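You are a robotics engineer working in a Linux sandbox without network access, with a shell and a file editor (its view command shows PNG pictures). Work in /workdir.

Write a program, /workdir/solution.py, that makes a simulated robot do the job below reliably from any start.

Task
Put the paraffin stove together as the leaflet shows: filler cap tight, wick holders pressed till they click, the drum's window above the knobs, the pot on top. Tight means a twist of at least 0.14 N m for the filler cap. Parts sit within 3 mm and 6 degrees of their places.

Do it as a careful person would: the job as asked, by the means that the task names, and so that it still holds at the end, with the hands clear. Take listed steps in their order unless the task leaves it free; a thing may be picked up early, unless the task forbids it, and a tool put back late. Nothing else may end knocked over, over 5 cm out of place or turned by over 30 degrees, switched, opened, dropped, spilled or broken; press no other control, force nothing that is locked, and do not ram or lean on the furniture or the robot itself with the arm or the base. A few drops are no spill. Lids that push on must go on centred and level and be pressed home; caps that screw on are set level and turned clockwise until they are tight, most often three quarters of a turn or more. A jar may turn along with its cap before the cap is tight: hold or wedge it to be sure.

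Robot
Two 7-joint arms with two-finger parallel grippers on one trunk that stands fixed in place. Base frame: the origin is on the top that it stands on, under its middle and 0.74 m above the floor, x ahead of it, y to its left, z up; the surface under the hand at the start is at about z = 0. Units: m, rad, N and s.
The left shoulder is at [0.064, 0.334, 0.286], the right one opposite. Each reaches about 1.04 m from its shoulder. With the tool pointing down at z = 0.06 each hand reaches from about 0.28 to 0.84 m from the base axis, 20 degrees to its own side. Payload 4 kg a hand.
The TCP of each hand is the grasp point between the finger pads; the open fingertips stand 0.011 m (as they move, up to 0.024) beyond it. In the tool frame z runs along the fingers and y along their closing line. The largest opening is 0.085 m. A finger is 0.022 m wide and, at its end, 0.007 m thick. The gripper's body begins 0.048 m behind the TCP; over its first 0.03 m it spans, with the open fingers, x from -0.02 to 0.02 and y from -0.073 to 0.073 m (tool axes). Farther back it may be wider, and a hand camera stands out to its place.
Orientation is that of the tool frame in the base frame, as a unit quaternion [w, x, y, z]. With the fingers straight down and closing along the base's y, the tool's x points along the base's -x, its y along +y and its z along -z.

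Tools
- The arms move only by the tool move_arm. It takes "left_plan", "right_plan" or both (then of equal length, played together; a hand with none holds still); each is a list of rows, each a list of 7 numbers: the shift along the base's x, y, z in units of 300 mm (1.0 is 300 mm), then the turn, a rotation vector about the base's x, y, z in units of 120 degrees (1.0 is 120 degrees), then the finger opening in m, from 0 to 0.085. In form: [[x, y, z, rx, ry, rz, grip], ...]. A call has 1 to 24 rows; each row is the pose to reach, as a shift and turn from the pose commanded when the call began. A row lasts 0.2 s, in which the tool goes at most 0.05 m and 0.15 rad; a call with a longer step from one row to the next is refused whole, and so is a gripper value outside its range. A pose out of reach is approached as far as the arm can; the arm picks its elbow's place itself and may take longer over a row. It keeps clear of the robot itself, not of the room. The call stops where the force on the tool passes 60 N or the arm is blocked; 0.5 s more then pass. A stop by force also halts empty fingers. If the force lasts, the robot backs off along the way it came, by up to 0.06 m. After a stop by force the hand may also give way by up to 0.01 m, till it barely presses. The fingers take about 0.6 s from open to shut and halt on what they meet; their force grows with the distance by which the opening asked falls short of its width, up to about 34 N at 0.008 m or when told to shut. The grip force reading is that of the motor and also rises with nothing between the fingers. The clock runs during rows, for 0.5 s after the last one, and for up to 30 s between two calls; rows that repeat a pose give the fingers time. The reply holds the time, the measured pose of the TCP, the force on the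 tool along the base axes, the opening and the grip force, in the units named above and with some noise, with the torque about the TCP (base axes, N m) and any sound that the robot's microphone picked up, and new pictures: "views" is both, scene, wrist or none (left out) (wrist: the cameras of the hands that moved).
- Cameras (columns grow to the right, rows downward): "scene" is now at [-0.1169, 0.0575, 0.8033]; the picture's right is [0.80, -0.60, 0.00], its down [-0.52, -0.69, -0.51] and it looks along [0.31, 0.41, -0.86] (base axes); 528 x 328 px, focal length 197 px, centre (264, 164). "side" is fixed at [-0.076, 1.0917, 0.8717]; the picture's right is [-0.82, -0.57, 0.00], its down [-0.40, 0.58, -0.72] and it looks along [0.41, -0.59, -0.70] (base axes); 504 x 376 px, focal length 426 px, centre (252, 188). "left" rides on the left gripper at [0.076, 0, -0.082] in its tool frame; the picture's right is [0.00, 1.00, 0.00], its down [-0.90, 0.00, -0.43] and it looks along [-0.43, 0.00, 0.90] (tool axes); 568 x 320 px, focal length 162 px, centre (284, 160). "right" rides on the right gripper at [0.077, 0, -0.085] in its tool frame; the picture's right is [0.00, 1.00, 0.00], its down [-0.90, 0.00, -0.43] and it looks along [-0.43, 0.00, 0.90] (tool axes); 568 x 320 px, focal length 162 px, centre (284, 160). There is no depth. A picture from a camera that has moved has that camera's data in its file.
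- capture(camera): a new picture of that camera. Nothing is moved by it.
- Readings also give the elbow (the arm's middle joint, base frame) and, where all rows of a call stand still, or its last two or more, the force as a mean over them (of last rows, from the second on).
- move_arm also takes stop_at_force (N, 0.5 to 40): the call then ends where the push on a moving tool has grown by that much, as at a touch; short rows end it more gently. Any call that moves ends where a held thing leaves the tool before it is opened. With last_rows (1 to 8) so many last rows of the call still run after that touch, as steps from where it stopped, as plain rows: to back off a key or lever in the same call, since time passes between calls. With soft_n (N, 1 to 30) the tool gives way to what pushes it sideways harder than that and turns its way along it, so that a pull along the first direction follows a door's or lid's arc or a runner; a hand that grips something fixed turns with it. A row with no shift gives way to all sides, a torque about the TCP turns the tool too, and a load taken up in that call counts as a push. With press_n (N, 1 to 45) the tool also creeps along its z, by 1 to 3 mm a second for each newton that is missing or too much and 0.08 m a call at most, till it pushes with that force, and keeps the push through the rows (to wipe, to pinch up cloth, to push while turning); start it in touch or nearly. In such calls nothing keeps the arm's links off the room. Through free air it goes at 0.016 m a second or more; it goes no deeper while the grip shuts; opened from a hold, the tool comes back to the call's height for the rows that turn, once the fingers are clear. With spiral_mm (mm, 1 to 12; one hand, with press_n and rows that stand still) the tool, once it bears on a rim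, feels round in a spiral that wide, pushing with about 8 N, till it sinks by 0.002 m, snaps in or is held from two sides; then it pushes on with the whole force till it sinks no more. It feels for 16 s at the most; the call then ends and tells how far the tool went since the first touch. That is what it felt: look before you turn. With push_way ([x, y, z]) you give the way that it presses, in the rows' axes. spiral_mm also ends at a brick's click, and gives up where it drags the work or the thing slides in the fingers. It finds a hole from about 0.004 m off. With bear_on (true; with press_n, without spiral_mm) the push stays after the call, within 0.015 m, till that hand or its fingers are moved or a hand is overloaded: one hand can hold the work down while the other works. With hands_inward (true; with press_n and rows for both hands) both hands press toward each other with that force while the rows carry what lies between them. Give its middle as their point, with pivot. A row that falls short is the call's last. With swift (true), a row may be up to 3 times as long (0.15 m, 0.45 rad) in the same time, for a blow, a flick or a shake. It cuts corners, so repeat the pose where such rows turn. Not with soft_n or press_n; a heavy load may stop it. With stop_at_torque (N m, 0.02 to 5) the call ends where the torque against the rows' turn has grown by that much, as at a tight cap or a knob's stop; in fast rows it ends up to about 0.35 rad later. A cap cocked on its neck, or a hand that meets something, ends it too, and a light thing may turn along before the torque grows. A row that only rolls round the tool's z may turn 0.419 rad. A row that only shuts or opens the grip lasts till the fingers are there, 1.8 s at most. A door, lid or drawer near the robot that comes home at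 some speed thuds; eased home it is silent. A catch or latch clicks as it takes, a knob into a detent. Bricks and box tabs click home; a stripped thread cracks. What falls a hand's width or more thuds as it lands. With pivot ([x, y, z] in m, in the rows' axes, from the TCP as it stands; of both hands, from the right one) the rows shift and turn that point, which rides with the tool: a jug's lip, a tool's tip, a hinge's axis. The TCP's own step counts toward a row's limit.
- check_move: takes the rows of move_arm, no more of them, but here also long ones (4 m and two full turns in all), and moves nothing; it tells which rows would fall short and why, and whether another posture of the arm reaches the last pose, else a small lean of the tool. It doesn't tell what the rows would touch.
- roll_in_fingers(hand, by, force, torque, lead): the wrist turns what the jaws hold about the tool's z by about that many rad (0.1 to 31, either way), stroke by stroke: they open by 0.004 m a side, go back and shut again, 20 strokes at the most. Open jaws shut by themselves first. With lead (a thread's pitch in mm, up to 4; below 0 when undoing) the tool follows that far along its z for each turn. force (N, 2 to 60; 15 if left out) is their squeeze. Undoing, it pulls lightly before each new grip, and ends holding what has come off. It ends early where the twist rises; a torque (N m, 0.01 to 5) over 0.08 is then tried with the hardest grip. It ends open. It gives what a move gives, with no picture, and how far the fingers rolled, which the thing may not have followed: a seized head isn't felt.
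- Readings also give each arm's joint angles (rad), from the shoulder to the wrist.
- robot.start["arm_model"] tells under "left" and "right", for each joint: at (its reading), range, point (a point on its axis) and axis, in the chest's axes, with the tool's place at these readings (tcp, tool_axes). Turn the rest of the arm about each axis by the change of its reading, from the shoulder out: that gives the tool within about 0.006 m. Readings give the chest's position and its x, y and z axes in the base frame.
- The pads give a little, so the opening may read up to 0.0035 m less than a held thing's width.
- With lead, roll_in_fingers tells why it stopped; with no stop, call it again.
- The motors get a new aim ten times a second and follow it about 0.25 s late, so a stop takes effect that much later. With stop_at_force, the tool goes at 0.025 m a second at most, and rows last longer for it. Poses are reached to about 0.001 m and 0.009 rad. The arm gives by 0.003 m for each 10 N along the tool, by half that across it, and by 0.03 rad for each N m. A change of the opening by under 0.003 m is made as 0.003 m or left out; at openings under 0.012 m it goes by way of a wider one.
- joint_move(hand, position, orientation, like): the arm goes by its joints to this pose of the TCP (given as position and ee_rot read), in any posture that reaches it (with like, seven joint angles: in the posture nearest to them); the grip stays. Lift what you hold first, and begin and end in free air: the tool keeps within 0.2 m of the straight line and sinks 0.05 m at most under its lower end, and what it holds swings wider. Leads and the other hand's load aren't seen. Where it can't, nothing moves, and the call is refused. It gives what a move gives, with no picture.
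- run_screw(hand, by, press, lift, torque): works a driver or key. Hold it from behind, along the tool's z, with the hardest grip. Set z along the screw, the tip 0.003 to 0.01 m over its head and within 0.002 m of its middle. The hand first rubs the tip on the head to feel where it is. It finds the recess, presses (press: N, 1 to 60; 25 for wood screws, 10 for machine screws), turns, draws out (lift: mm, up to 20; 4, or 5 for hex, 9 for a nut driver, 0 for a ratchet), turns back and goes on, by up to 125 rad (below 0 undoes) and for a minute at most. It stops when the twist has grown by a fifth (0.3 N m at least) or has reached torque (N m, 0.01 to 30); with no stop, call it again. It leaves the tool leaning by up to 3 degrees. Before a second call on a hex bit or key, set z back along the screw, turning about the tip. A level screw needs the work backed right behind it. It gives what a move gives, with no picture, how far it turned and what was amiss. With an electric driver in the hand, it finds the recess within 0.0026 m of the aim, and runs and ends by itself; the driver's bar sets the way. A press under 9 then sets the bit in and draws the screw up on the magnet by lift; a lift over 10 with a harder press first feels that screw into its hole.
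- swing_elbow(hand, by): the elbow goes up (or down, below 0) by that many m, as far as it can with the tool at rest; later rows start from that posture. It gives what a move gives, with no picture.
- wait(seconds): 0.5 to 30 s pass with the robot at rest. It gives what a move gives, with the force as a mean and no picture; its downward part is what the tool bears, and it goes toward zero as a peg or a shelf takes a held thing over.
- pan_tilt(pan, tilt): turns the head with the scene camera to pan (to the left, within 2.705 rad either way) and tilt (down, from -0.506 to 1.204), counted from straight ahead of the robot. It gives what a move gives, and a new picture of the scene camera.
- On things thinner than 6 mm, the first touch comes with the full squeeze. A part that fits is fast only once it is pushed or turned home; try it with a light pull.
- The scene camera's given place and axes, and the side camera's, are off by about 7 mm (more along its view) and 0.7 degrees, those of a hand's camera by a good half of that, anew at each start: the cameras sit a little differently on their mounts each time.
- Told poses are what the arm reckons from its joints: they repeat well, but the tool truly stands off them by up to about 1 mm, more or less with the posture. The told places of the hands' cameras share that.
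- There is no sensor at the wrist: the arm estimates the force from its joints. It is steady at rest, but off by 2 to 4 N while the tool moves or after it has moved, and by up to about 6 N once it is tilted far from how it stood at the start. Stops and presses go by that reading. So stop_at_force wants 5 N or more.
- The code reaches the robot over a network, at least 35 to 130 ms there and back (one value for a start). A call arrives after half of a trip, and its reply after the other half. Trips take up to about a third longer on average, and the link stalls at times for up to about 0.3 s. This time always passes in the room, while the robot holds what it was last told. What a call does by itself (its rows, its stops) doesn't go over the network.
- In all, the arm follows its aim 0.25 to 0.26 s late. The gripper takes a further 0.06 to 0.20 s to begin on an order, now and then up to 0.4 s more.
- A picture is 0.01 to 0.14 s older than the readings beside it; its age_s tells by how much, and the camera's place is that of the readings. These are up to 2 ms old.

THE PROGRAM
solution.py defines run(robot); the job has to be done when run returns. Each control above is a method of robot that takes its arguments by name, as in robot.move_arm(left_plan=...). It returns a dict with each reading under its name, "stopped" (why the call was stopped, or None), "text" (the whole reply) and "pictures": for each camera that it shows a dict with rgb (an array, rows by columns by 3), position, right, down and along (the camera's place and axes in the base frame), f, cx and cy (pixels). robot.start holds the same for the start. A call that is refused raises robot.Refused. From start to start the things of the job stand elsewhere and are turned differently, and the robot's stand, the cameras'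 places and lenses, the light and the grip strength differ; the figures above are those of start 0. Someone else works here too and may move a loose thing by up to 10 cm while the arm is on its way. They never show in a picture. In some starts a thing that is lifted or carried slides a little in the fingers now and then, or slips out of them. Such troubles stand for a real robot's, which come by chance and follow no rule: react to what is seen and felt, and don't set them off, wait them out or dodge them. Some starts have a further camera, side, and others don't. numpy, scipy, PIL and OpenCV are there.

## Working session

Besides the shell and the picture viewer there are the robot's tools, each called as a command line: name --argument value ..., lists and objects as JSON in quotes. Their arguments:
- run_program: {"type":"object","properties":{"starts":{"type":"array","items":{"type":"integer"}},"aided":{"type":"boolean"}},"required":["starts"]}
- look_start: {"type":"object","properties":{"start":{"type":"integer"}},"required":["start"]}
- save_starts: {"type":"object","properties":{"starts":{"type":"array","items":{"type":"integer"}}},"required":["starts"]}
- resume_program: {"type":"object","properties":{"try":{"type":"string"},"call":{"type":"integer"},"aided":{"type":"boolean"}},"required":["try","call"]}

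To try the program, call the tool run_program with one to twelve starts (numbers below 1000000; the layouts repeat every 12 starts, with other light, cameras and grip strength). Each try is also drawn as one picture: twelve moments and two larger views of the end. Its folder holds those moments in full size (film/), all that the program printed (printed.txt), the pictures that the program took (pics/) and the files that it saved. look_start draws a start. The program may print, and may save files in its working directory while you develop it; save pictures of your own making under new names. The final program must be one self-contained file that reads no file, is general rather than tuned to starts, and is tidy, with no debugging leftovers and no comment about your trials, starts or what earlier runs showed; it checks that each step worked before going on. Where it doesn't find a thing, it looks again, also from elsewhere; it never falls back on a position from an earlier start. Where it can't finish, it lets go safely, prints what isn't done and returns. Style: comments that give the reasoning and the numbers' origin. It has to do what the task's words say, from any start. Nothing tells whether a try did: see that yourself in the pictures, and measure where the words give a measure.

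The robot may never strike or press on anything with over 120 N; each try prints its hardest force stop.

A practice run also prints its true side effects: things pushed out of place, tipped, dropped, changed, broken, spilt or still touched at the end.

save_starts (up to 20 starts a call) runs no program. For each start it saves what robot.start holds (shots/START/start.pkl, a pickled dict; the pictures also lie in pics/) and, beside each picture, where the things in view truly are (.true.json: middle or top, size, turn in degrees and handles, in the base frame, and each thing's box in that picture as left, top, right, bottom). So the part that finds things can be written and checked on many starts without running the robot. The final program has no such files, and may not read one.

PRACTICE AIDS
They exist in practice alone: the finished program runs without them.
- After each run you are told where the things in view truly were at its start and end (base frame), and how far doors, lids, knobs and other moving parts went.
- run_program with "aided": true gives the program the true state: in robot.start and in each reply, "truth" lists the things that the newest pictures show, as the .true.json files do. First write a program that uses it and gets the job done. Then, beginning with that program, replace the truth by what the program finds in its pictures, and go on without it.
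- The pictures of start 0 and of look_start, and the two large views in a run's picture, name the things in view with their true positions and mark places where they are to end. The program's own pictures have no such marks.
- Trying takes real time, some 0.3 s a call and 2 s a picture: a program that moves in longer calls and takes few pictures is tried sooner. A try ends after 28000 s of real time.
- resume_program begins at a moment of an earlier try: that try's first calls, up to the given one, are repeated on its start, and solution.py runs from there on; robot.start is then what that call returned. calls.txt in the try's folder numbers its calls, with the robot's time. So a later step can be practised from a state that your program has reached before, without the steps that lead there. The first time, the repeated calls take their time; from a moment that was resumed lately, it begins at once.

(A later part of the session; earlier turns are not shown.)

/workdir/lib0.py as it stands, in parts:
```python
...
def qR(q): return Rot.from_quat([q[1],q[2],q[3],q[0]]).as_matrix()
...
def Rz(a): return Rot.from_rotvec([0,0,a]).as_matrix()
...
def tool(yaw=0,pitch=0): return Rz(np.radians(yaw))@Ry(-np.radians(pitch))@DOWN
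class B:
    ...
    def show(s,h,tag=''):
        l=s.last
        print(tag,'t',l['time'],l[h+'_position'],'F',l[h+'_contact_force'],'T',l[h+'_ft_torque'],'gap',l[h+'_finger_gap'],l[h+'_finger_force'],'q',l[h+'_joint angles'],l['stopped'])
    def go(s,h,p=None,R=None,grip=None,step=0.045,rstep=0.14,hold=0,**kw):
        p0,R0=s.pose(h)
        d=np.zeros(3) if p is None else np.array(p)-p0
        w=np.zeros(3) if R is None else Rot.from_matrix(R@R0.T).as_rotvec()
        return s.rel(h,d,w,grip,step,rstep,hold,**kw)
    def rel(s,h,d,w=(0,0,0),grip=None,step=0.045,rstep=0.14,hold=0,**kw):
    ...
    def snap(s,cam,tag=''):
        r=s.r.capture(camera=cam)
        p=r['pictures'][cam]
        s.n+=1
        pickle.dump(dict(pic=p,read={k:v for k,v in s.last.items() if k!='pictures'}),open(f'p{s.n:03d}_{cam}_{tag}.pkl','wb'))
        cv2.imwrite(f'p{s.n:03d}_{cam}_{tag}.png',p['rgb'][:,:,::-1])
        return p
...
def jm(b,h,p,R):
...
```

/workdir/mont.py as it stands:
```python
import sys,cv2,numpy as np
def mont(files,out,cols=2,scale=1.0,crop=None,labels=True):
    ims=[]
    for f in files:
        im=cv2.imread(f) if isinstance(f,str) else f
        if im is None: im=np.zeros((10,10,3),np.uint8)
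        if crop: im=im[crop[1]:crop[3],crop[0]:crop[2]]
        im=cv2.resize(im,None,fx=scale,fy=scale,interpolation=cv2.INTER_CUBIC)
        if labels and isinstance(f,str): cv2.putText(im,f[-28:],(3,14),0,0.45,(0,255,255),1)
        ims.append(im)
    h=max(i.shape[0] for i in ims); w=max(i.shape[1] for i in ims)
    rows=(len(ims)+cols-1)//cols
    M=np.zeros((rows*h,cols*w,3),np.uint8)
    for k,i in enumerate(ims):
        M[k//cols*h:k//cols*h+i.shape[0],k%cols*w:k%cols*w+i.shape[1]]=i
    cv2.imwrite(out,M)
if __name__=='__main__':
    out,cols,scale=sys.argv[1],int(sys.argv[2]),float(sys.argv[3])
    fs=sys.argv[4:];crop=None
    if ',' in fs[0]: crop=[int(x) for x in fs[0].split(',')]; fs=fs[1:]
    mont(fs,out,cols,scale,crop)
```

View /workdir/v/a.png

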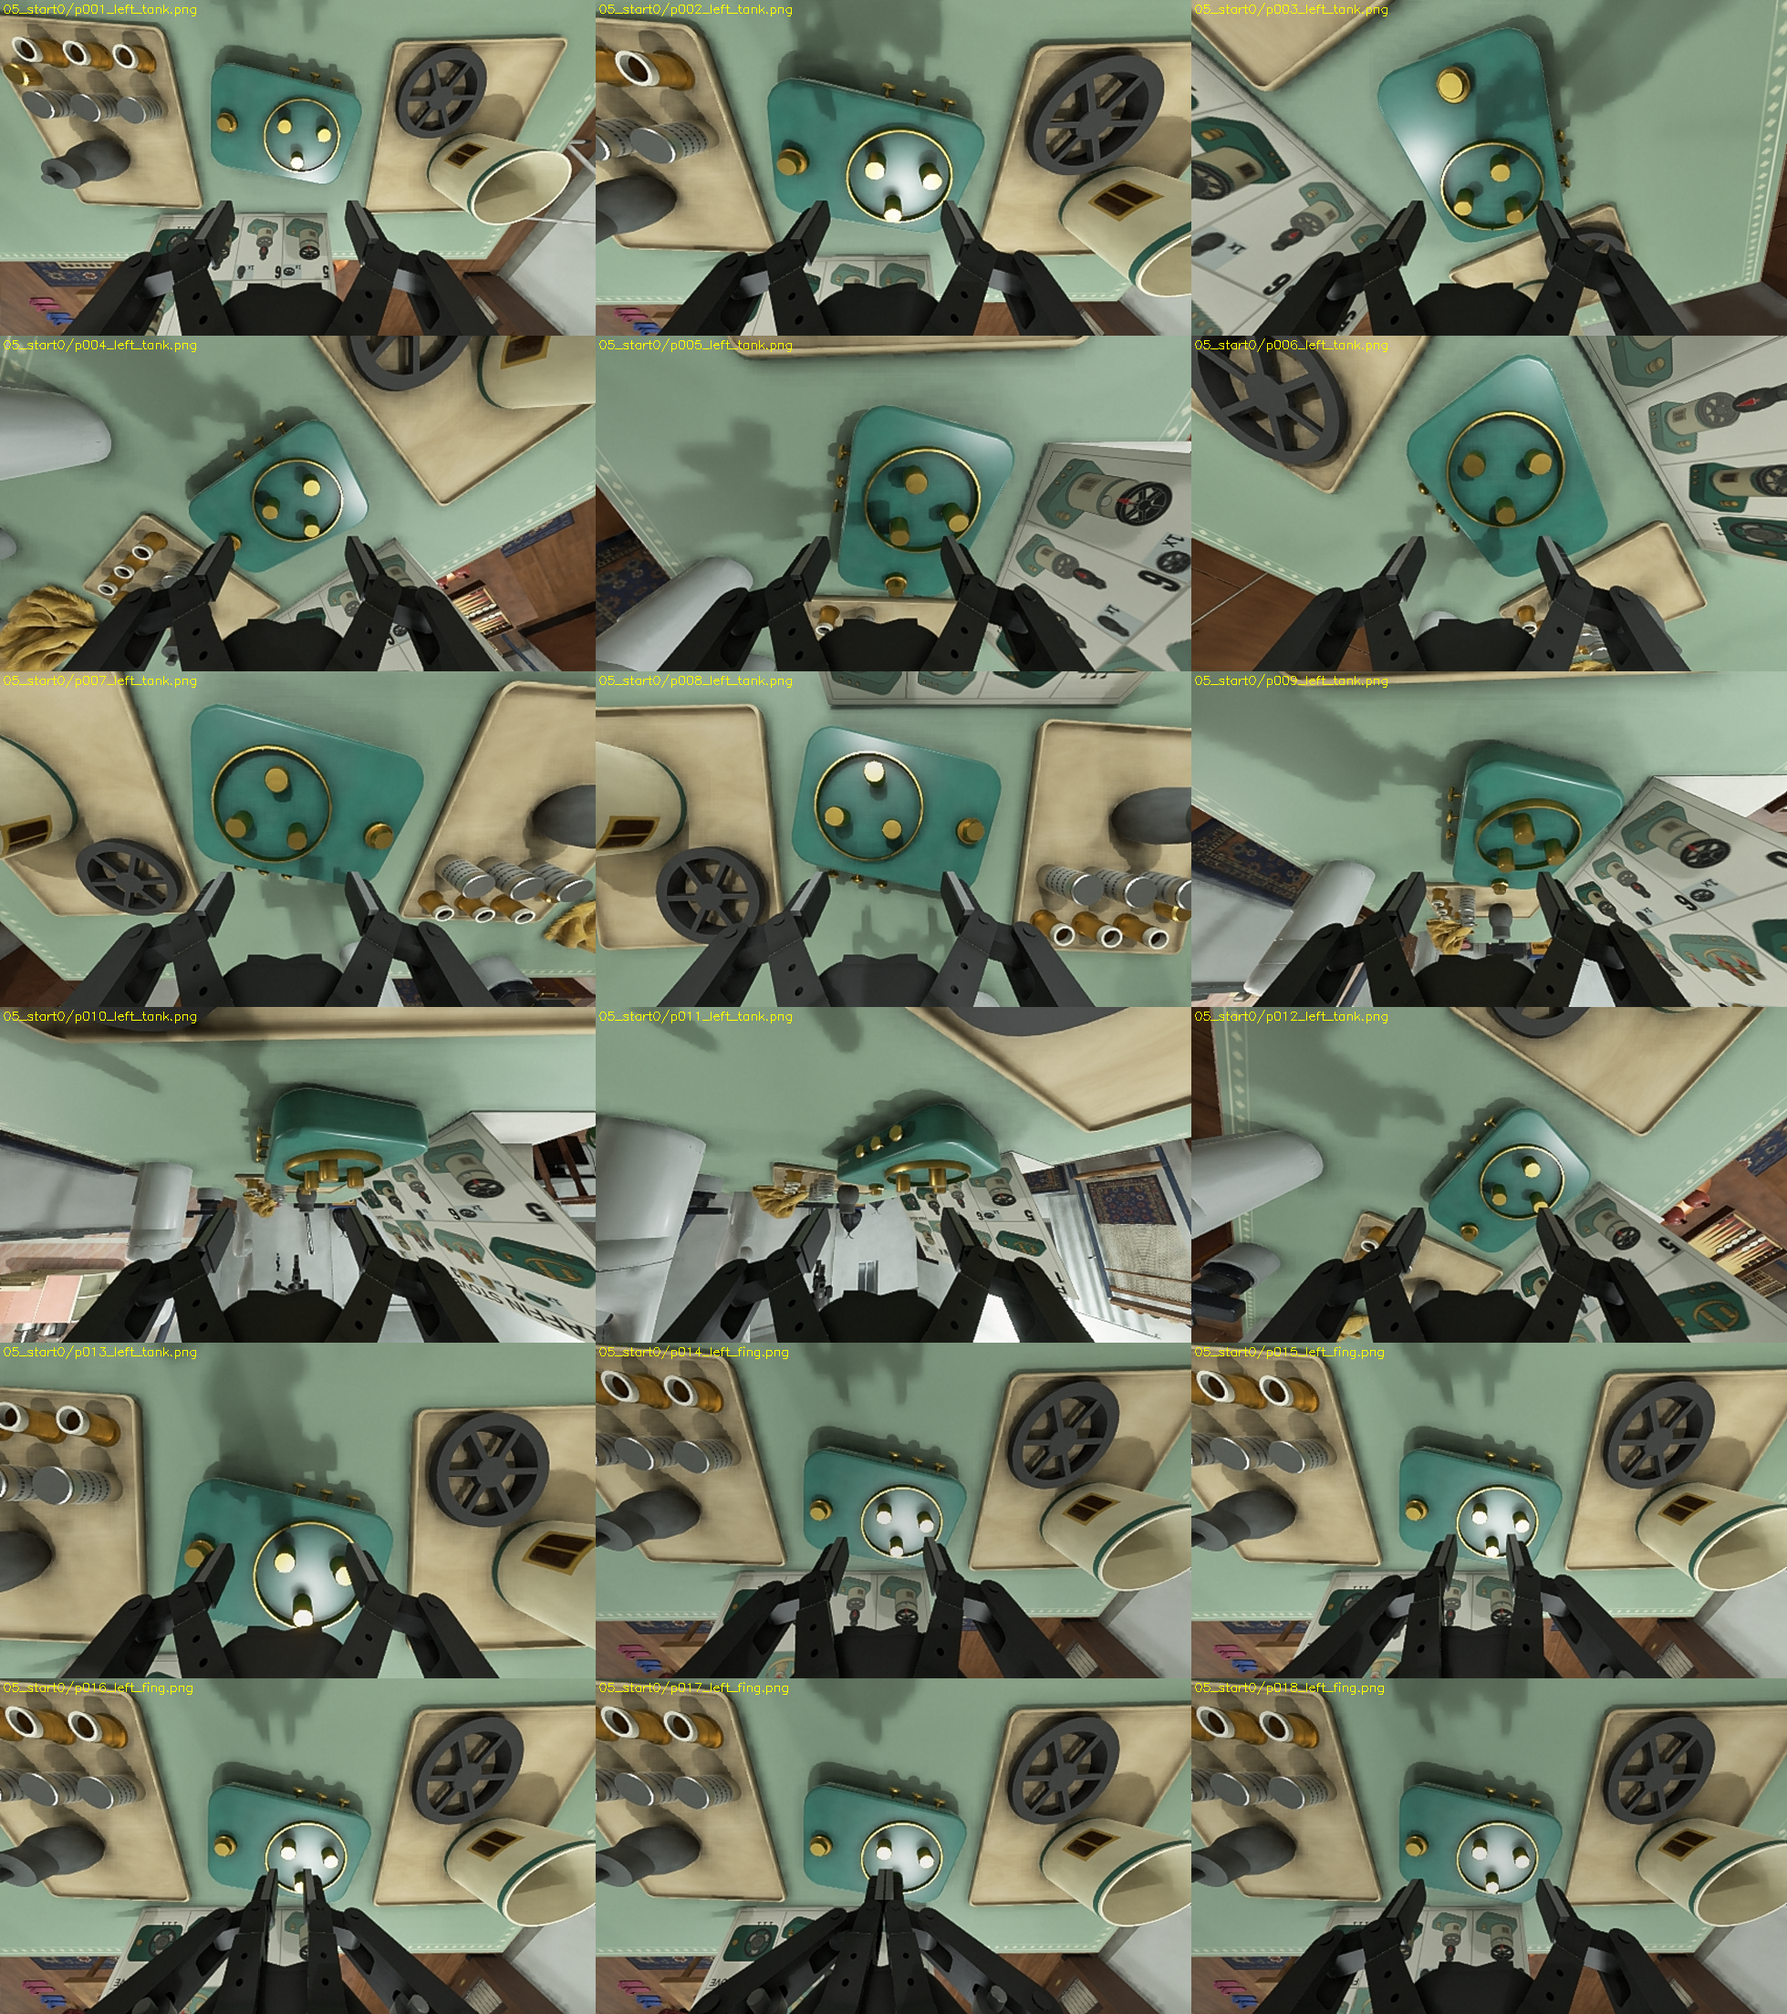

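```bash
cd /workdir; cat > geo.py <<'E'
import numpy as np,cv2,pickle,glob
from lib0 import qR,Rz
from scipy.spatial.transform import Rotation as Rot
def load(f):
    d=pickle.load(open(f,'rb')); p=d['pic']; h='left' if '_left_' in f else 'right'
    p['Rt']=qR(d['read'][h+'_ee_rot']); p['pt']=np.array(d['read'][h+'_position']); p['read']=d['read']; return p
def cam(p,cal=np.zeros(6)):
    R=np.array([p['right'],p['down'],p['along']]).T
    return p['position']+R@cal[:3], R@Rot.from_rotvec(cal[3:6]).as_matrix()
def proj(p,X,cal=np.zeros(6)):
    c,R=cam(p,cal); Y=(X-c)@R
    k=1+(cal[6] if len(cal)>6 else 0)
    u=Y[...,:2]/Y[...,2:]
    if len(cal)>7: u=u*(1+cal[7]*(u**2).sum(-1,keepdims=True))
    return u*p['f']*k+[p['cx']-0.5,p['cy']-0.5]
def rect(p,o,ex,ey,half,res,cal=np.zeros(6)):
    a=np.arange(-half[0],half[0],res);b=np.arange(-half[1],half[1],res)
    X=np.array(o)+a[None,:,None]*np.array(ex)-b[:,None,None]*np.array(ey)
    u=proj(p,X,cal).astype(np.float32)
    im=cv2.remap(p['rgb'][:,:,::-1],u[...,0],u[...,1],cv2.INTER_CUBIC)
    return im
def grid(im,half,res,step=0.01):
    im=im.copy()
    for k in range(-30,31):
        x=int(round((k*step+half[0])/res)); y=int(round((half[1]-k*step)/res))
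        for j in range(-30,31):
            yy=int(round((half[1]-j*step)/res))
            if 0<=x<im.shape[1] and 0<=yy<im.shape[0]: cv2.circle(im,(x,yy),2 if (k%5==0 and j%5==0) else 0,(0,0,255),-1)
    return im
E
python3 - <<'E'
from geo import *
from mont import mont
fs=sorted(glob.glob('runs/005_start0/p0*.pkl'))
R=Rz(np.radians(-103)); o=np.array([0.4,0.471,0])+R[:,1]*0.0105
ims=[]
for z in (0.05,0.078):
  for i in (1,6):
    ims.append(grid(rect(load(fs[i]),o+[0,0,z],R[:,0],R[:,1],(0.14,0.12),0.0004),(0.14,0.12),0.0004))
mont(ims,'v/a.png',2,1)
E
```

```text
(no output)
```

View /workdir/v/a.png

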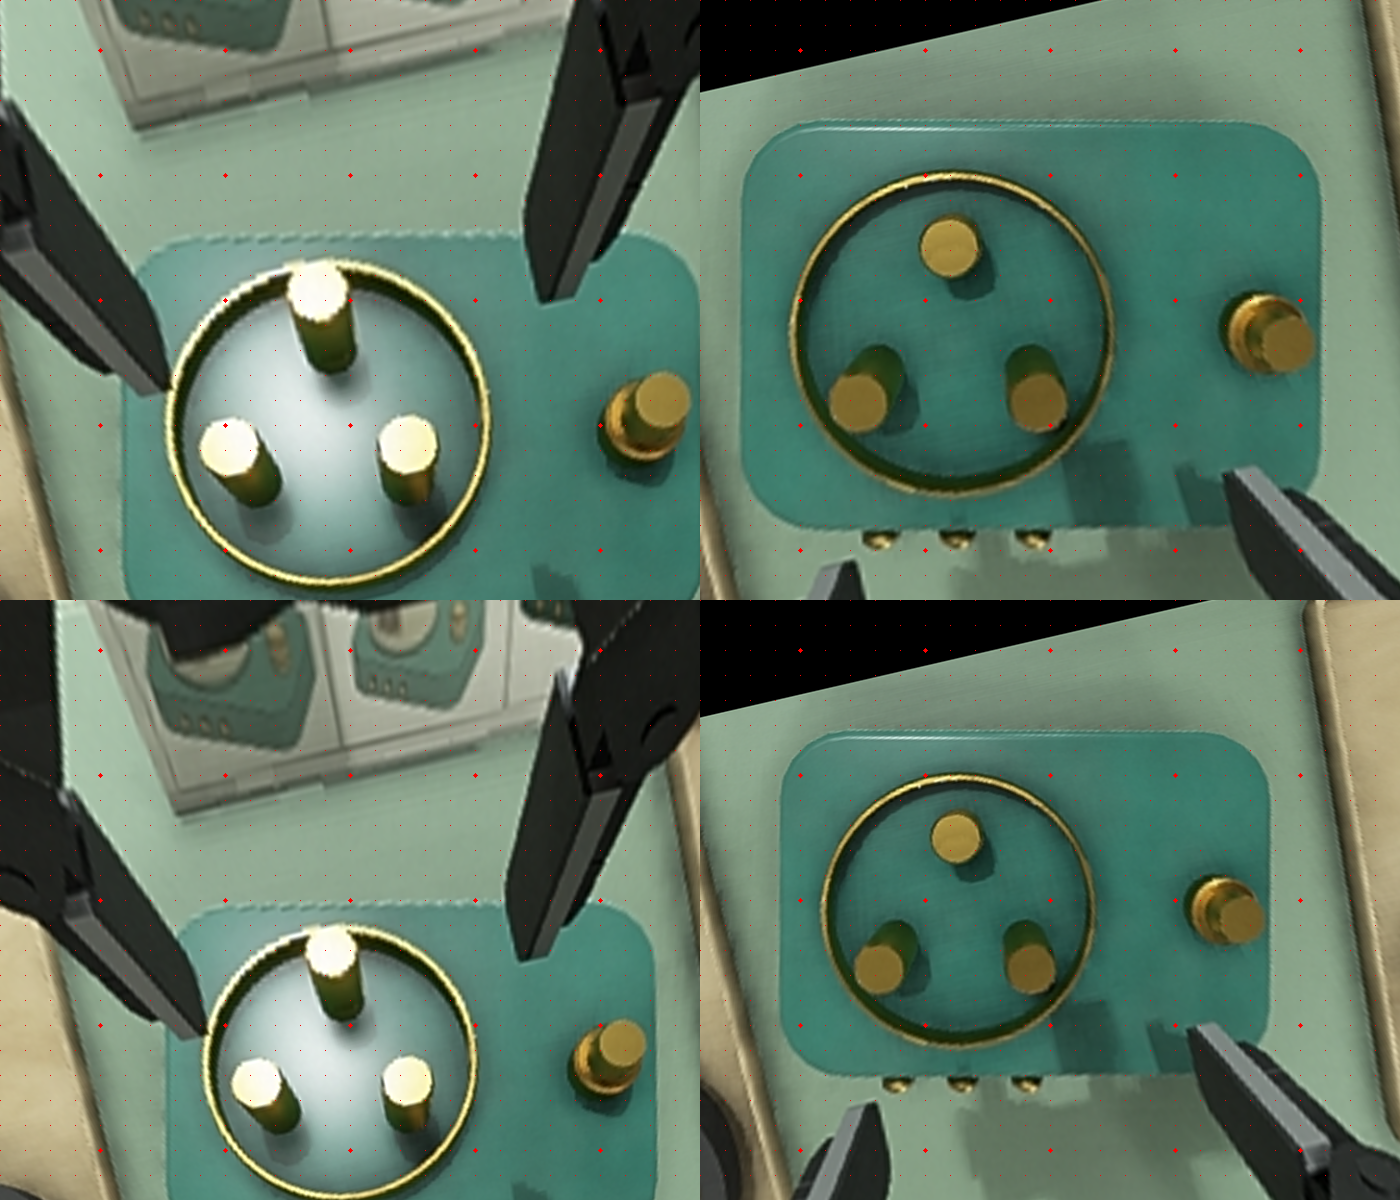

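```bash
cd /workdir; python3 - <<'E'
from geo import *
from mont import mont
fs=sorted(glob.glob('runs/005_start0/p0*.pkl'))
R=Rz(np.radians(-103)); o=np.array([0.4,0.471,0])+R[:,1]*0.0105
ims=[]
st=pickle.load(open('shots/0/start.pkl','rb'))['pictures']['left']
for p in [st]+[load(fs[i]) for i in (0,1,2,3,4,5,6,7,11,12,13)]:
    ims.append(grid(rect(p,o+[0,0,0.05],R[:,0],R[:,1],(0.18,0.16),0.001),(0.18,0.16),0.001,0.05))
    print(p['age_s'],p['position'])
mont(ims,'v/a.png',4,1)
E
```

```text
0.038 [0.3194 0.4355 0.39  ]
0.02 [0.284  0.481  0.3337]
0.039 [0.2582 0.4815 0.2299]
0.032 [0.3089 0.3942 0.2296]
0.048 [0.2805 0.5584 0.2683]
0.022 [0.3601 0.5792 0.2198]
0.03 [0.4306 0.5527 0.2306]
0.031 [0.46   0.4812 0.2302]
0.035 [0.3922 0.4815 0.2533]
0.045 [0.304  0.5798 0.2781]
0.018 [0.3242 0.4826 0.2342]
0.032 [0.2836 0.481  0.2825]
```

View /workdir/v/a.png

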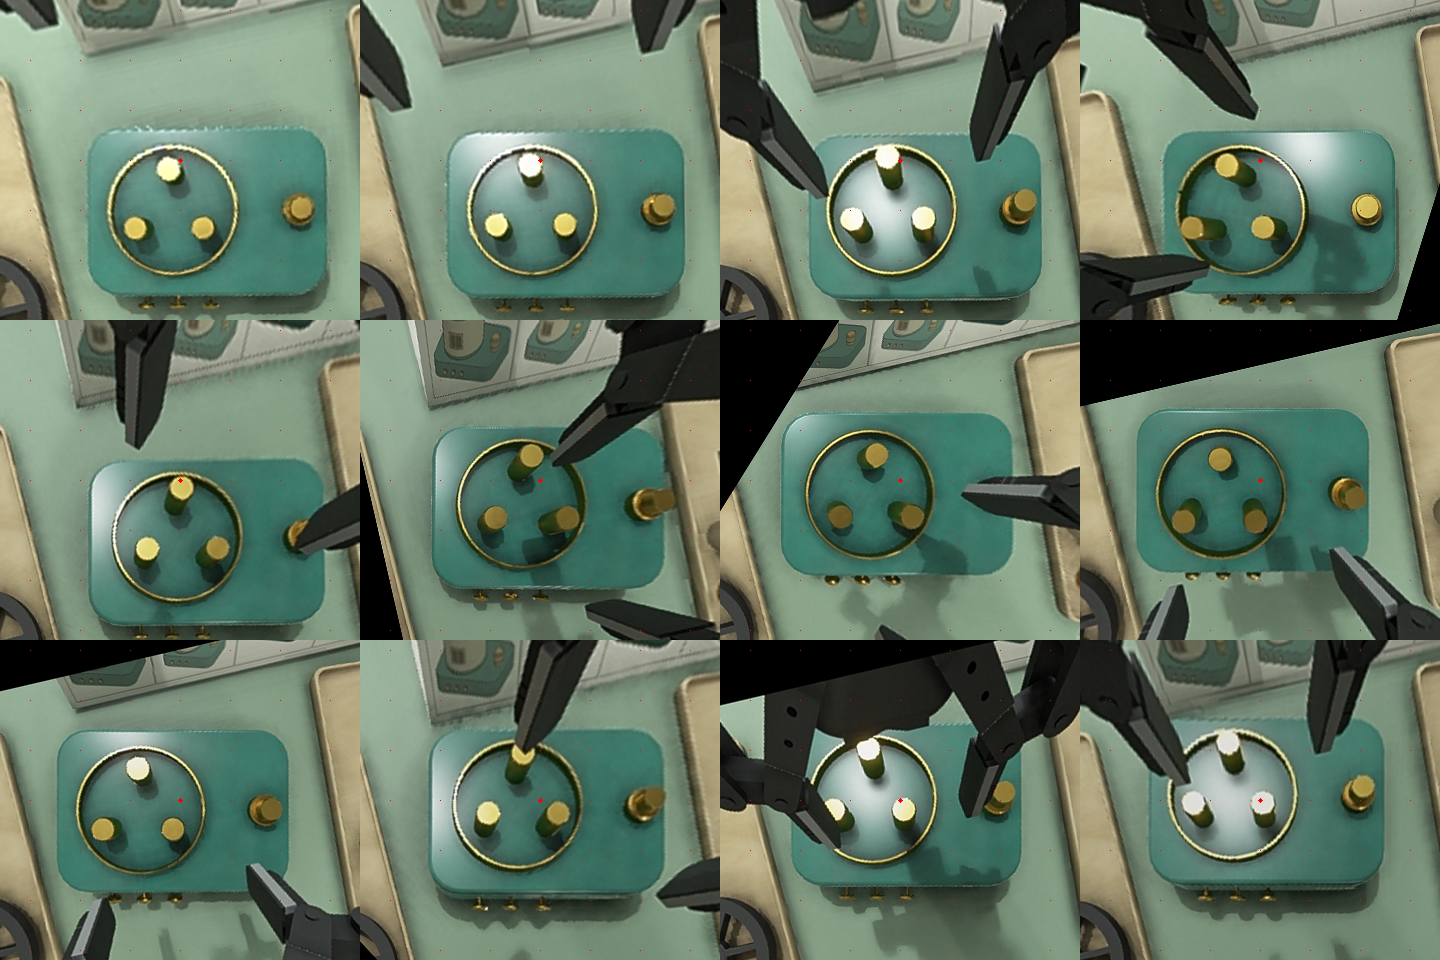

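```bash
cd /workdir; cat >> geo.py <<'E'
from scipy.optimize import least_squares
from scipy.ndimage import map_coordinates
def inside(solids,X):
    m=np.zeros(X.shape[:-1],bool)
    for (cx,cy,ri,ro,z0,z1) in solids:
        r=np.hypot(X[...,0]-cx,X[...,1]-cy); e=0.0003
        m|=(r<ro-e)&(r>ri+e if ri>0 else True)&(X[...,2]>z0+e)&(X[...,2]<z1-e)
    return m
def samples(circ,sides,c,ds):
    S=[]
    for i,(cx,cy,r,z) in enumerate(circ):
        n=max(16,int(2*np.pi*r/ds))
        S+=[(0,i,a,0) for a in np.arange(n)*2*np.pi/n]
    for i,(cx,cy,r,z0,z1) in enumerate(sides):
        d=np.hypot(c[0]-cx,c[1]-cy)
        if d<r*1.2: continue
        a0=np.arctan2(c[1]-cy,c[0]-cx);da=np.arccos(r/d); n=max(2,int((z1-z0)/ds))
        S+=[(1,i,a0+s*da,t) for s in(-1,1) for t in (np.arange(n)+0.5)/n]
    return np.array(S)
def points(circ,sides,S):
    k=S[:,0]==0;i=S[:,1].astype(int);a=S[:,2]
    G=np.zeros((len(S),4));G[k]=np.array(circ)[i[k]]
    if (~k).any():
        s=np.array(sides)[i[~k]];G[~k]=np.c_[s[:,:3],s[:,3]+(s[:,4]-s[:,3])*S[~k,3]]
    X=np.c_[G[:,0]+G[:,2]*np.cos(a),G[:,1]+G[:,2]*np.sin(a),G[:,3]]
    T=np.where(k[:,None],np.c_[-np.sin(a),np.cos(a),0*a],[0,0,1.])
    return X,T
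def search(p,u,n,L):
    im=p.setdefault('g',p['rgb'].astype(np.float32))
    t=np.arange(-L-1,L+1.01,0.25);tan=np.c_[-n[:,1],n[:,0]]
    pr=0
    for o in(-1,0,1):
        U=(u[:,None]+n[:,None]*t[None,:,None]+o*tan[:,None]).astype(np.float32)
        pr=pr+cv2.remap(im,U[...,0],U[...,1],cv2.INTER_CUBIC)/3
    g=np.linalg.norm(pr[:,4:]-pr[:,:-4],axis=2);tt=t[2:-2]
    pk=(g[:,1:-1]>=g[:,:-2])&(g[:,1:-1]>g[:,2:])
    sc=np.where(pk,g[:,1:-1]*np.exp(-0.5*(tt[1:-1]/(0.7*L))**2),0);j=sc.argmax(1)+1;r=np.arange(len(u))
    a,b,c=g[r,j-1],g[r,j],g[r,j+1]
    return tt[j]+0.25*0.5*(a-c)/np.minimum(a-2*b+c,-1e-6),np.where(sc.max(1)>0,b,0)
def fmask(p,u):
    # crude gripper mask: dark grey pixels in the lower part
    if 'm' not in p:
        im=p['rgb'].astype(int); m=((im.max(2)<60)&(im.max(2)-im.min(2)<14)).astype(np.uint8); m[:150]=0
        m=cv2.morphologyEx(m,cv2.MORPH_OPEN,np.ones((5,5)))
        n,l,st,_=cv2.connectedComponentsWithStats(m); m=np.isin(l,[i for i in range(1,n) if st[i,4]>1500]).astype(np.uint8)
        p['m']=cv2.dilate(m,np.ones((13,13)))
    ok=(u[:,0]>4)&(u[:,0]<563)&(u[:,1]>4)&(u[:,1]<315)
    ok[ok]=p['m'][u[ok,1].astype(int),u[ok,0].astype(int)]==0
    return ok
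def bundle(pics,model,pose,P,free,Ls=(6,4,3,2,2,1.5),prior={},ds=0.002,mask=True):
    "model(P)->circ,sides,solids; pose(P,k)->R,t,cal"
    P=dict(P)
    for L in Ls:
        D=[]
        for k,p in enumerate(pics):
            circ,sides,sol=model(P);R,t,cal=pose(P,k);c=(cam(p,cal)[0]-t)@R
            S=samples(circ,sides,c,ds);X,T=points(circ,sides,S)
            v=c-X;v/=np.linalg.norm(v,axis=1)[:,None]
            vis=~inside(sol,X[:,None]+v[:,None]*np.r_[np.arange(0.0005,0.01,0.0005),np.arange(0.01,0.15,0.001)][None,:,None]).any(1)
            u=proj(p,X@R.T+t,cal);tn=proj(p,(X+1e-4*T)@R.T+t,cal)-u;ln=np.linalg.norm(tn,axis=1);tn/=ln[:,None];n=np.c_[tn[:,1],-tn[:,0]]
            ok=vis&(fmask(p,u) if mask else (u[:,0]>4)&(u[:,0]<563)&(u[:,1]>4)&(u[:,1]<315));S,u,n=S[ok],u[ok],n[ok]
            d,g=search(p,u,n,L);ok=g>8
            D.append((S[ok],u[ok]+n[ok]*d[ok,None],n[ok],np.minimum(g[ok]/30,1)))
        def res(x):
            Q=dict(P);Q.update(zip(free,x));circ,sides,_=model(Q);o=[]
            for k,(p,(S,e,n,w)) in enumerate(zip(pics,D)):
                R,t,cal=pose(Q,k);X,_=points(circ,sides,S)
                o.append(((proj(p,X@R.T+t,cal)-e)*n).sum(1)*w)
            return np.concatenate(o+[[0.3*(Q[k]-m)/s for k,(m,s) in prior.items()]])
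        r=least_squares(res,[P[k] for k in free],loss='cauchy',f_scale=max(0.3,L/5),x_scale='jac',diff_step=None,max_nfev=15)
        P.update(zip(free,r.x))
    print('n',len(r.fun),'mad',np.median(np.abs(r.fun)))
    return P,D
def overlay(pics,model,pose,P,D,scale=4,size=110):
    out=[]
    for k,p in enumerate(pics):
        circ,sides,sol=model(P);R,t,cal=pose(P,k)
        X,_=points(circ,sides,D[k][0]);u=proj(p,X@R.T+t,cal)
        im=cv2.resize(p['rgb'][:,:,::-1],None,fx=scale,fy=scale,interpolation=cv2.INTER_CUBIC)
        for a in u: cv2.circle(im,tuple(np.round((a+0.5)*scale-0.5).astype(int)),1 if scale>3 else 0,(0,0,255),-1)
        c=((u.max(0)+u.min(0))/2*scale).astype(int) if len(u) else (0,0)
        out.append(cv2.getRectSubPix(im,(2*size*scale,int(1.5*size*scale)),(float(c[0]),float(c[1]))))
    return out
E
cat > g_tank.py <<'E'
from geo import *
from mont import mont
fs=sorted(glob.glob('runs/005_start0/p0*.pkl'))
pics=[load(fs[i]) for i in (5,6,7,8,9,10,11,12,13)]
def model(P):
    circ=[];sides=[];sol=[]
    for a in (90,210,330):
        x,y=P['tr']*np.cos(np.radians(a)),P['tr']*np.sin(np.radians(a))
        circ.append((x,y,P['r'],P['tz']));sides.append((x,y,P['r'],P['z0']+0.012,P['tz']));sol.append((x,y,0,P['r'],0,P['tz']))
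    circ+=[(0,0,P['ro'],P['rz']),(0,0,P['ri'],P['rz'])];sol.append((0,0,P['ri'],P['ro'],0,P['rz']))
    circ+=[(P['nx'],P['ny'],P['nr'],P['nz']),(P['nx'],P['ny'],P['cr'],P['cz'])];sol+=[(P['nx'],P['ny'],0,P['nr'],0,P['nz']),(P['nx'],P['ny'],0,P['cr'],0,P['cz'])]
    return circ,sides,sol
def pose(P,k): return Rz(P['yaw']),np.array([P['x'],P['y'],0]),np.array([P['c%d'%i] for i in range(8)])
R=Rz(np.radians(-103)); o=np.array([0.4,0.471,0])+R[:,1]*0.0105-R[:,0]*0.035
P=dict(x=o[0],y=o[1],yaw=np.radians(-103),tr=0.0385,r=0.011,tz=0.078,z0=0.04,ro=0.066,ri=0.063,rz=0.05,nx=0.125,ny=0,nr=0.010,nz=0.065,cr=0.016,cz=0.05,**{'c%d'%i:0. for i in range(8)})
cal=['c%d'%i for i in range(6)]
pr={**{'c%d'%i:(0,0.004) for i in range(3)},**{'c%d'%i:(0,0.007) for i in range(3,6)}}
P,D=bundle(pics,model,pose,P,['x','y','yaw']+cal,Ls=(12,10,8,6),prior=pr)
print({k:round(float(v),4) for k,v in P.items()})
geo=['tr','r','ro','ri','rz','nx','ny','nr','nz','cr','cz']
P,D=bundle(pics,model,pose,P,['x','y','yaw']+cal+geo,Ls=(5,4,3,2,1.5,1.5),prior=pr)
print({k:round(float(v),4) for k,v in P.items()})
P2,D2=bundle(pics,model,pose,P,['x','y','yaw','c6','c7','tz']+cal+geo,Ls=(2,1.5,1.5),prior=pr)
print({k:round(float(v),4) for k,v in P2.items()})
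mont(overlay(pics,model,pose,P2,D2,3,100),'v/a.png',3)
E
time python3 g_tank.py
```

```text
n 5151 mad 1.1954847317746564
{'x': 0.4137, 'y': 0.5039, 'yaw': -1.7745, 'tr': 0.0385, 'r': 0.011, 'tz': 0.078, 'z0': 0.04, 'ro': 0.066, 'ri': 0.063, 'rz': 0.05, 'nx': 0.125, 'ny': 0.0, 'nr': 0.01, 'nz': 0.065, 'cr': 0.016, 'cz': 0.05, 'c0': 0.0025, 'c1': 0.0016, 'c2': -0.0092, 'c3': 0.0327, 'c4': 0.0205, 'c5': -0.0219, 'c6': 0.0, 'c7': 0.0}
n 5097 mad 0.48719932482643613
{'x': 0.4143, 'y': 0.5012, 'yaw': -1.8284, 'tr': 0.0361, 'r': 0.0101, 'tz': 0.078, 'z0': 0.04, 'ro': 0.0643, 'ri': 0.0643, 'rz': 0.0509, 'nx': 0.1252, 'ny': 0.0007, 'nr': 0.01, 'nz': 0.0691, 'cr': 0.0157, 'cz': 0.0571, 'c0': 0.0081, 'c1': -0.0023, 'c2': -0.0075, 'c3': 0.0095, 'c4': -0.0024, 'c5': 0.0252, 'c6': 0.0, 'c7': 0.0}
n 5109 mad 0.45237874006204953
{'x': 0.4141, 'y': 0.5021, 'yaw': -1.812, 'tr': 0.0366, 'r': 0.0102, 'tz': 0.0755, 'z0': 0.04, 'ro': 0.0645, 'ri': 0.0645, 'rz': 0.0496, 'nx': 0.1256, 'ny': 0.0007, 'nr': 0.01, 'nz': 0.0679, 'cr': 0.0158, 'cz': 0.0561, 'c0': 0.0066, 'c1': -0.003, 'c2': -0.009, 'c3': 0.0093, 'c4': 0.0036, 'c5': 0.008, 'c6': 0.0077, 'c7': 0.0037}
real	0m7.805s
user	0m12.820s
sys	0m0.180s
```

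View /workdir/v/a.png

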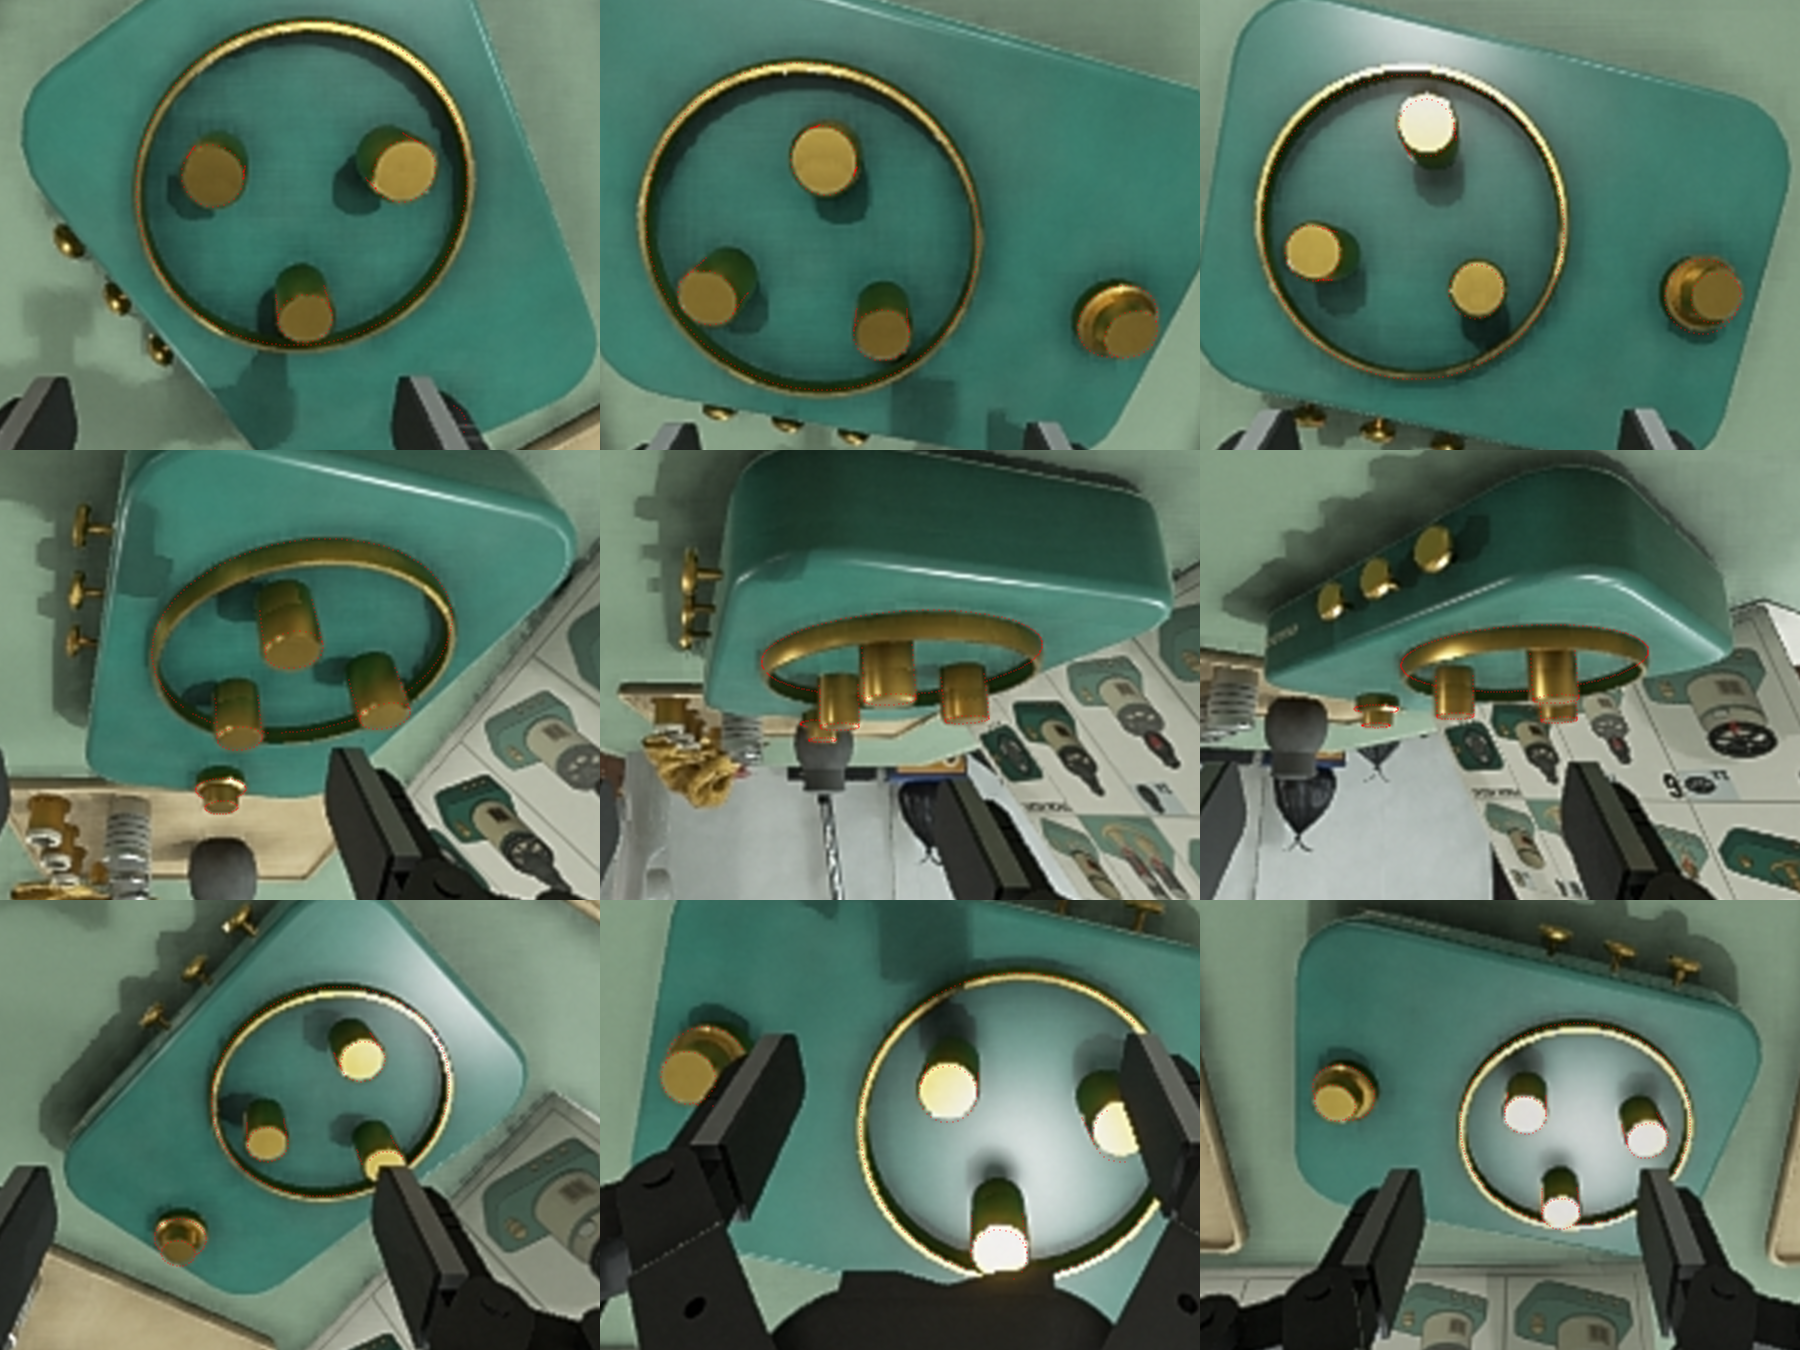

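```bash
cd /workdir; python3 - <<'E'
import re
s=open('geo.py').read()
s=s.replace("def search(p,u,n,L):","def search(p,u,n,L,W=None):")
s=s.replace("    g=np.linalg.norm(pr[:,4:]-pr[:,:-4],axis=2);tt=t[2:-2]\n","    df=pr[:,:-4]-pr[:,4:];g=np.linalg.norm(df,axis=2);tt=t[2:-2]\n    if W is not None: g=np.where(np.abs(W).sum(1)[:,None]>0,(df*W[:,None]).sum(2),g)\n")
s=s.replace("prior={},ds=0.002,mask=True):","prior={},ds=0.002,mask=True,pol=None):")
s=s.replace("            ok=vis&(","            O=np.c_[np.cos(S[:,2]),np.sin(S[:,2]),0*S[:,2]];n*=np.sign(((proj(p,(X+1e-4*O)@R.T+t,cal)-u)*n).sum(1))[:,None]\n            ok=vis&(")
s=s.replace("d,g=search(p,u,n,L)","d,g=search(p,u,n,L,None if pol is None else np.array([pol[int(a)][int(b)] for a,b in S[:,:2]]).reshape(-1,3))")
open('geo.py','w').write(s)
s=open('g_tank.py').read()
s=s[:s.index("P,D=bundle")]+'''
Y=np.array([1,0,-0.6]);pol=[[Y,Y,Y,Y,-Y,Y,Y],[Y,Y,Y]]
P.update({'x': 0.4143, 'y': 0.5012, 'yaw': -1.81, 'tr': 0.0361, 'r': 0.0101, 'tz': 0.078, 'z0': 0.04, 'ro': 0.0655, 'ri': 0.063, 'rz': 0.0509, 'nx': 0.1252, 'ny': 0.0007, 'nr': 0.01, 'nz': 0.0691, 'cr': 0.0157, 'cz': 0.0571, 'c0': 0.0066, 'c1': -0.0023, 'c2': -0.0075})
geo=['tr','r','ro','ri','rz','nx','ny','nr','nz','cr','cz']
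for sub,ex in ((pics,[]),(pics[1:],[]),(pics[2:],[]),(pics[2:],['tz']),(pics[2:],['c6','c7'])):
  P,D=bundle(sub,model,pose,P,['x','y','yaw']+cal+geo+ex,Ls=(5,4,3,2,1.5,1.5),prior=pr,pol=pol)
  print({k:round(float(v),4) for k,v in P.items()}); P['tz']=0.078
'''
open('g_tank.py','w').write(s)
E
python3 g_tank.py
```

```text
n 4708 mad 0.16074734979411215
{'x': 0.414, 'y': 0.5027, 'yaw': -1.7946, 'tr': 0.037, 'r': 0.0101, 'tz': 0.078, 'z0': 0.04, 'ro': 0.0643, 'ri': 0.0618, 'rz': 0.0606, 'nx': 0.1258, 'ny': 0.0003, 'nr': 0.0101, 'nz': 0.0722, 'cr': 0.016, 'cz': 0.0604, 'c0': 0.0047, 'c1': -0.0042, 'c2': -0.0116, 'c3': -0.0037, 'c4': 0.0115, 'c5': -0.0019, 'c6': 0.0, 'c7': 0.0}
n 4142 mad 0.15949764604696176
{'x': 0.414, 'y': 0.5027, 'yaw': -1.7945, 'tr': 0.037, 'r': 0.0101, 'tz': 0.078, 'z0': 0.04, 'ro': 0.0644, 'ri': 0.0618, 'rz': 0.0606, 'nx': 0.1259, 'ny': 0.0002, 'nr': 0.0101, 'nz': 0.0722, 'cr': 0.016, 'cz': 0.0604, 'c0': 0.0047, 'c1': -0.0041, 'c2': -0.0117, 'c3': -0.0035, 'c4': 0.0113, 'c5': -0.0017, 'c6': 0.0, 'c7': 0.0}
n 3514 mad 0.15785046320246535
{'x': 0.4141, 'y': 0.5027, 'yaw': -1.7926, 'tr': 0.037, 'r': 0.0102, 'tz': 0.078, 'z0': 0.04, 'ro': 0.0645, 'ri': 0.0618, 'rz': 0.0605, 'nx': 0.126, 'ny': 0.0001, 'nr': 0.0101, 'nz': 0.0722, 'cr': 0.016, 'cz': 0.0604, 'c0': 0.0044, 'c1': -0.004, 'c2': -0.0117, 'c3': -0.0031, 'c4': 0.0124, 'c5': -0.0027, 'c6': 0.0, 'c7': 0.0}
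n 3537 mad 0.1538396744100514
{'x': 0.4141, 'y': 0.5026, 'yaw': -1.794, 'tr': 0.037, 'r': 0.0101, 'tz': 0.0785, 'z0': 0.04, 'ro': 0.0645, 'ri': 0.0618, 'rz': 0.0607, 'nx': 0.126, 'ny': 0.0001, 'nr': 0.0101, 'nz': 0.0724, 'cr': 0.016, 'cz': 0.0605, 'c0': 0.0046, 'c1': -0.004, 'c2': -0.0119, 'c3': -0.0031, 'c4': 0.0117, 'c5': -0.0013, 'c6': 0.0, 'c7': 0.0}
n 3504 mad 0.15621756244801827
{'x': 0.414, 'y': 0.5027, 'yaw': -1.7926, 'tr': 0.0369, 'r': 0.0101, 'tz': 0.078, 'z0': 0.04, 'ro': 0.0643, 'ri': 0.0617, 'rz': 0.0605, 'nx': 0.1258, 'ny': 0.0001, 'nr': 0.0101, 'nz': 0.0721, 'cr': 0.016, 'cz': 0.0603, 'c0': 0.0044, 'c1': -0.0039, 'c2': -0.0117, 'c3': -0.0027, 'c4': 0.0126, 'c5': -0.0027, 'c6': 0.0023, 'c7': -0.0038}
```

```bash
cd /workdir; cat >> lib0.py <<'E'
def truth(b,name):
    r=b.r.capture(camera='side'); return [t for t in r['truth'] if t['name']==name]
def tankpose(b):
    t=truth(b,'stove tank')[0]; R=Rz(np.radians(t['yaw'])); o=np.array(t['centre']); o[2]=0
    return o+R@[-0.034,0.0066,0],R
def extra(b):
    print('    ',[l for l in b.last['text'].split('\n') if not any(k in l for k in ('position','ee_rot','contact_force','ft_torque','finger_','joint angles','elbow','chest','head pan','time:','joints allow','mean force'))])
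def fine(b,h,p,R):
    b.go(h,p,R,hold=1)
    if np.linalg.norm(b.pose(h)[0]-p)>0.0007: b.go(h,p,R,hold=1)
def pick(b,h,G,lead,R,gap,tag,up=0.12):
    p=np.array(G)-lead*R[:,2]
    b.go(h,[p[0],p[1],max(0.2,b.pose(h)[0][2])],R,grip=gap); b.show(h,tag+' over')
    b.go(h,p+[0,0,0.07],R,hold=1); b.snap(h,tag+'hover')
    b.go(h,p+[0,0,0.01],R,hold=1); fine(b,h,p,R); b.show(h,tag+' at'); b.snap(h,tag+'at')
    b.rel(h,[0,0,0],grip=0.0); b.show(h,tag+' shut'); b.snap(h,tag+'shut')
    b.rel(h,[0,0,up],hold=2); b.show(h,tag+' lifted'); b.snap(h,tag+'lift')
def place(b,h,G,lead,R,clear,tag,press=0,gap=0.055,rel=True):
    p=np.array(G)-lead*R[:,2]
    b.go(h,[p[0],p[1],max(p[2]+clear+0.04,b.pose(h)[0][2])],R,hold=1); b.show(h,tag+' over'); b.snap(h,tag+'over')
    b.go(h,p+[0,0,clear+0.01],R,hold=1); fine(b,h,p+[0,0,clear+0.004],R); b.show(h,tag+' above %s'%p); b.snap(h,tag+'above')
    b.rel(h,[0,0,-clear-0.015],step=0.004 if clear<0.05 else 0.006,stop_at_force=7); b.show(h,tag+' down');extra(b)
    if press:
        b.rel(h,[0,0,0],hold=8,press_n=press,push_way=[0,0,-1]); b.show(h,tag+' pressed');extra(b)
    b.snap(h,tag+'down')
    if rel:
        b.rel(h,[0,0,0],grip=gap); b.show(h,tag+' open');extra(b)
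        b.rel(h,[0,0,0.07],hold=1); b.snap(h,tag+'after')
E
cat lib0.py > solution.py; cat >> solution.py <<'E'
def run(robot):
    b=B(robot);h='left'
    jm(b,'right',[0.37,-0.25,0.3],tool(0))
    jm(b,h,[0.36,0.48,0.25],tool(0))
    b.go(h,[0.36,0.5,0.13],tool(-60)); b.rel(h,[0,0,0.1]); robot.wait(seconds=4)
    for (xy,pitch,py,a,yaw) in (((0.229,0.09),0,-60,90,-13),((0.232,0.16),-10,-50,210,-73),((0.236,0.229),-18,-40,330,-133)):
        b.go(h,[0.36,0.3,0.2],tool(-60,pitch))
        pick(b,h,[*xy,0.006+0.022],0.011,tool(py,pitch),0.055,'wick')
        o,R=tankpose(b);print(o)
        b.go(h,[0.36,0.3,0.17],tool((py+yaw)/2,pitch))
        place(b,h,o+R@[0.037*np.cos(np.radians(a)),0.037*np.sin(np.radians(a)),0.052+0.022],0.011,tool(yaw,pitch),0.026,'wick',press=25,gap=0.045)
        print(truth(b,'wick holder'))
    b.go(h,[0.36,0.3,0.2],tool(-60))
    pick(b,h,[0.26,0.031,0.006+0.012],0.0155,tool(-60),0.055,'fill')
    o,R=tankpose(b)
    place(b,h,o+R@[0.126,0,0.0604+0.012],0.0155,tool(-60),0.012,'fill',rel=False)
    for i in range(2):
        b.last=robot.roll_in_fingers(hand=h,by=10,force=20,torque=0.2,lead=2);b.show(h,'roll');extra(b)
        print(truth(b,'filler cap'))
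    b.rel(h,[0,0,0.07],grip=0.055,hold=1); b.snap(h,'fillafter')
E
```

```text
(no output)
```

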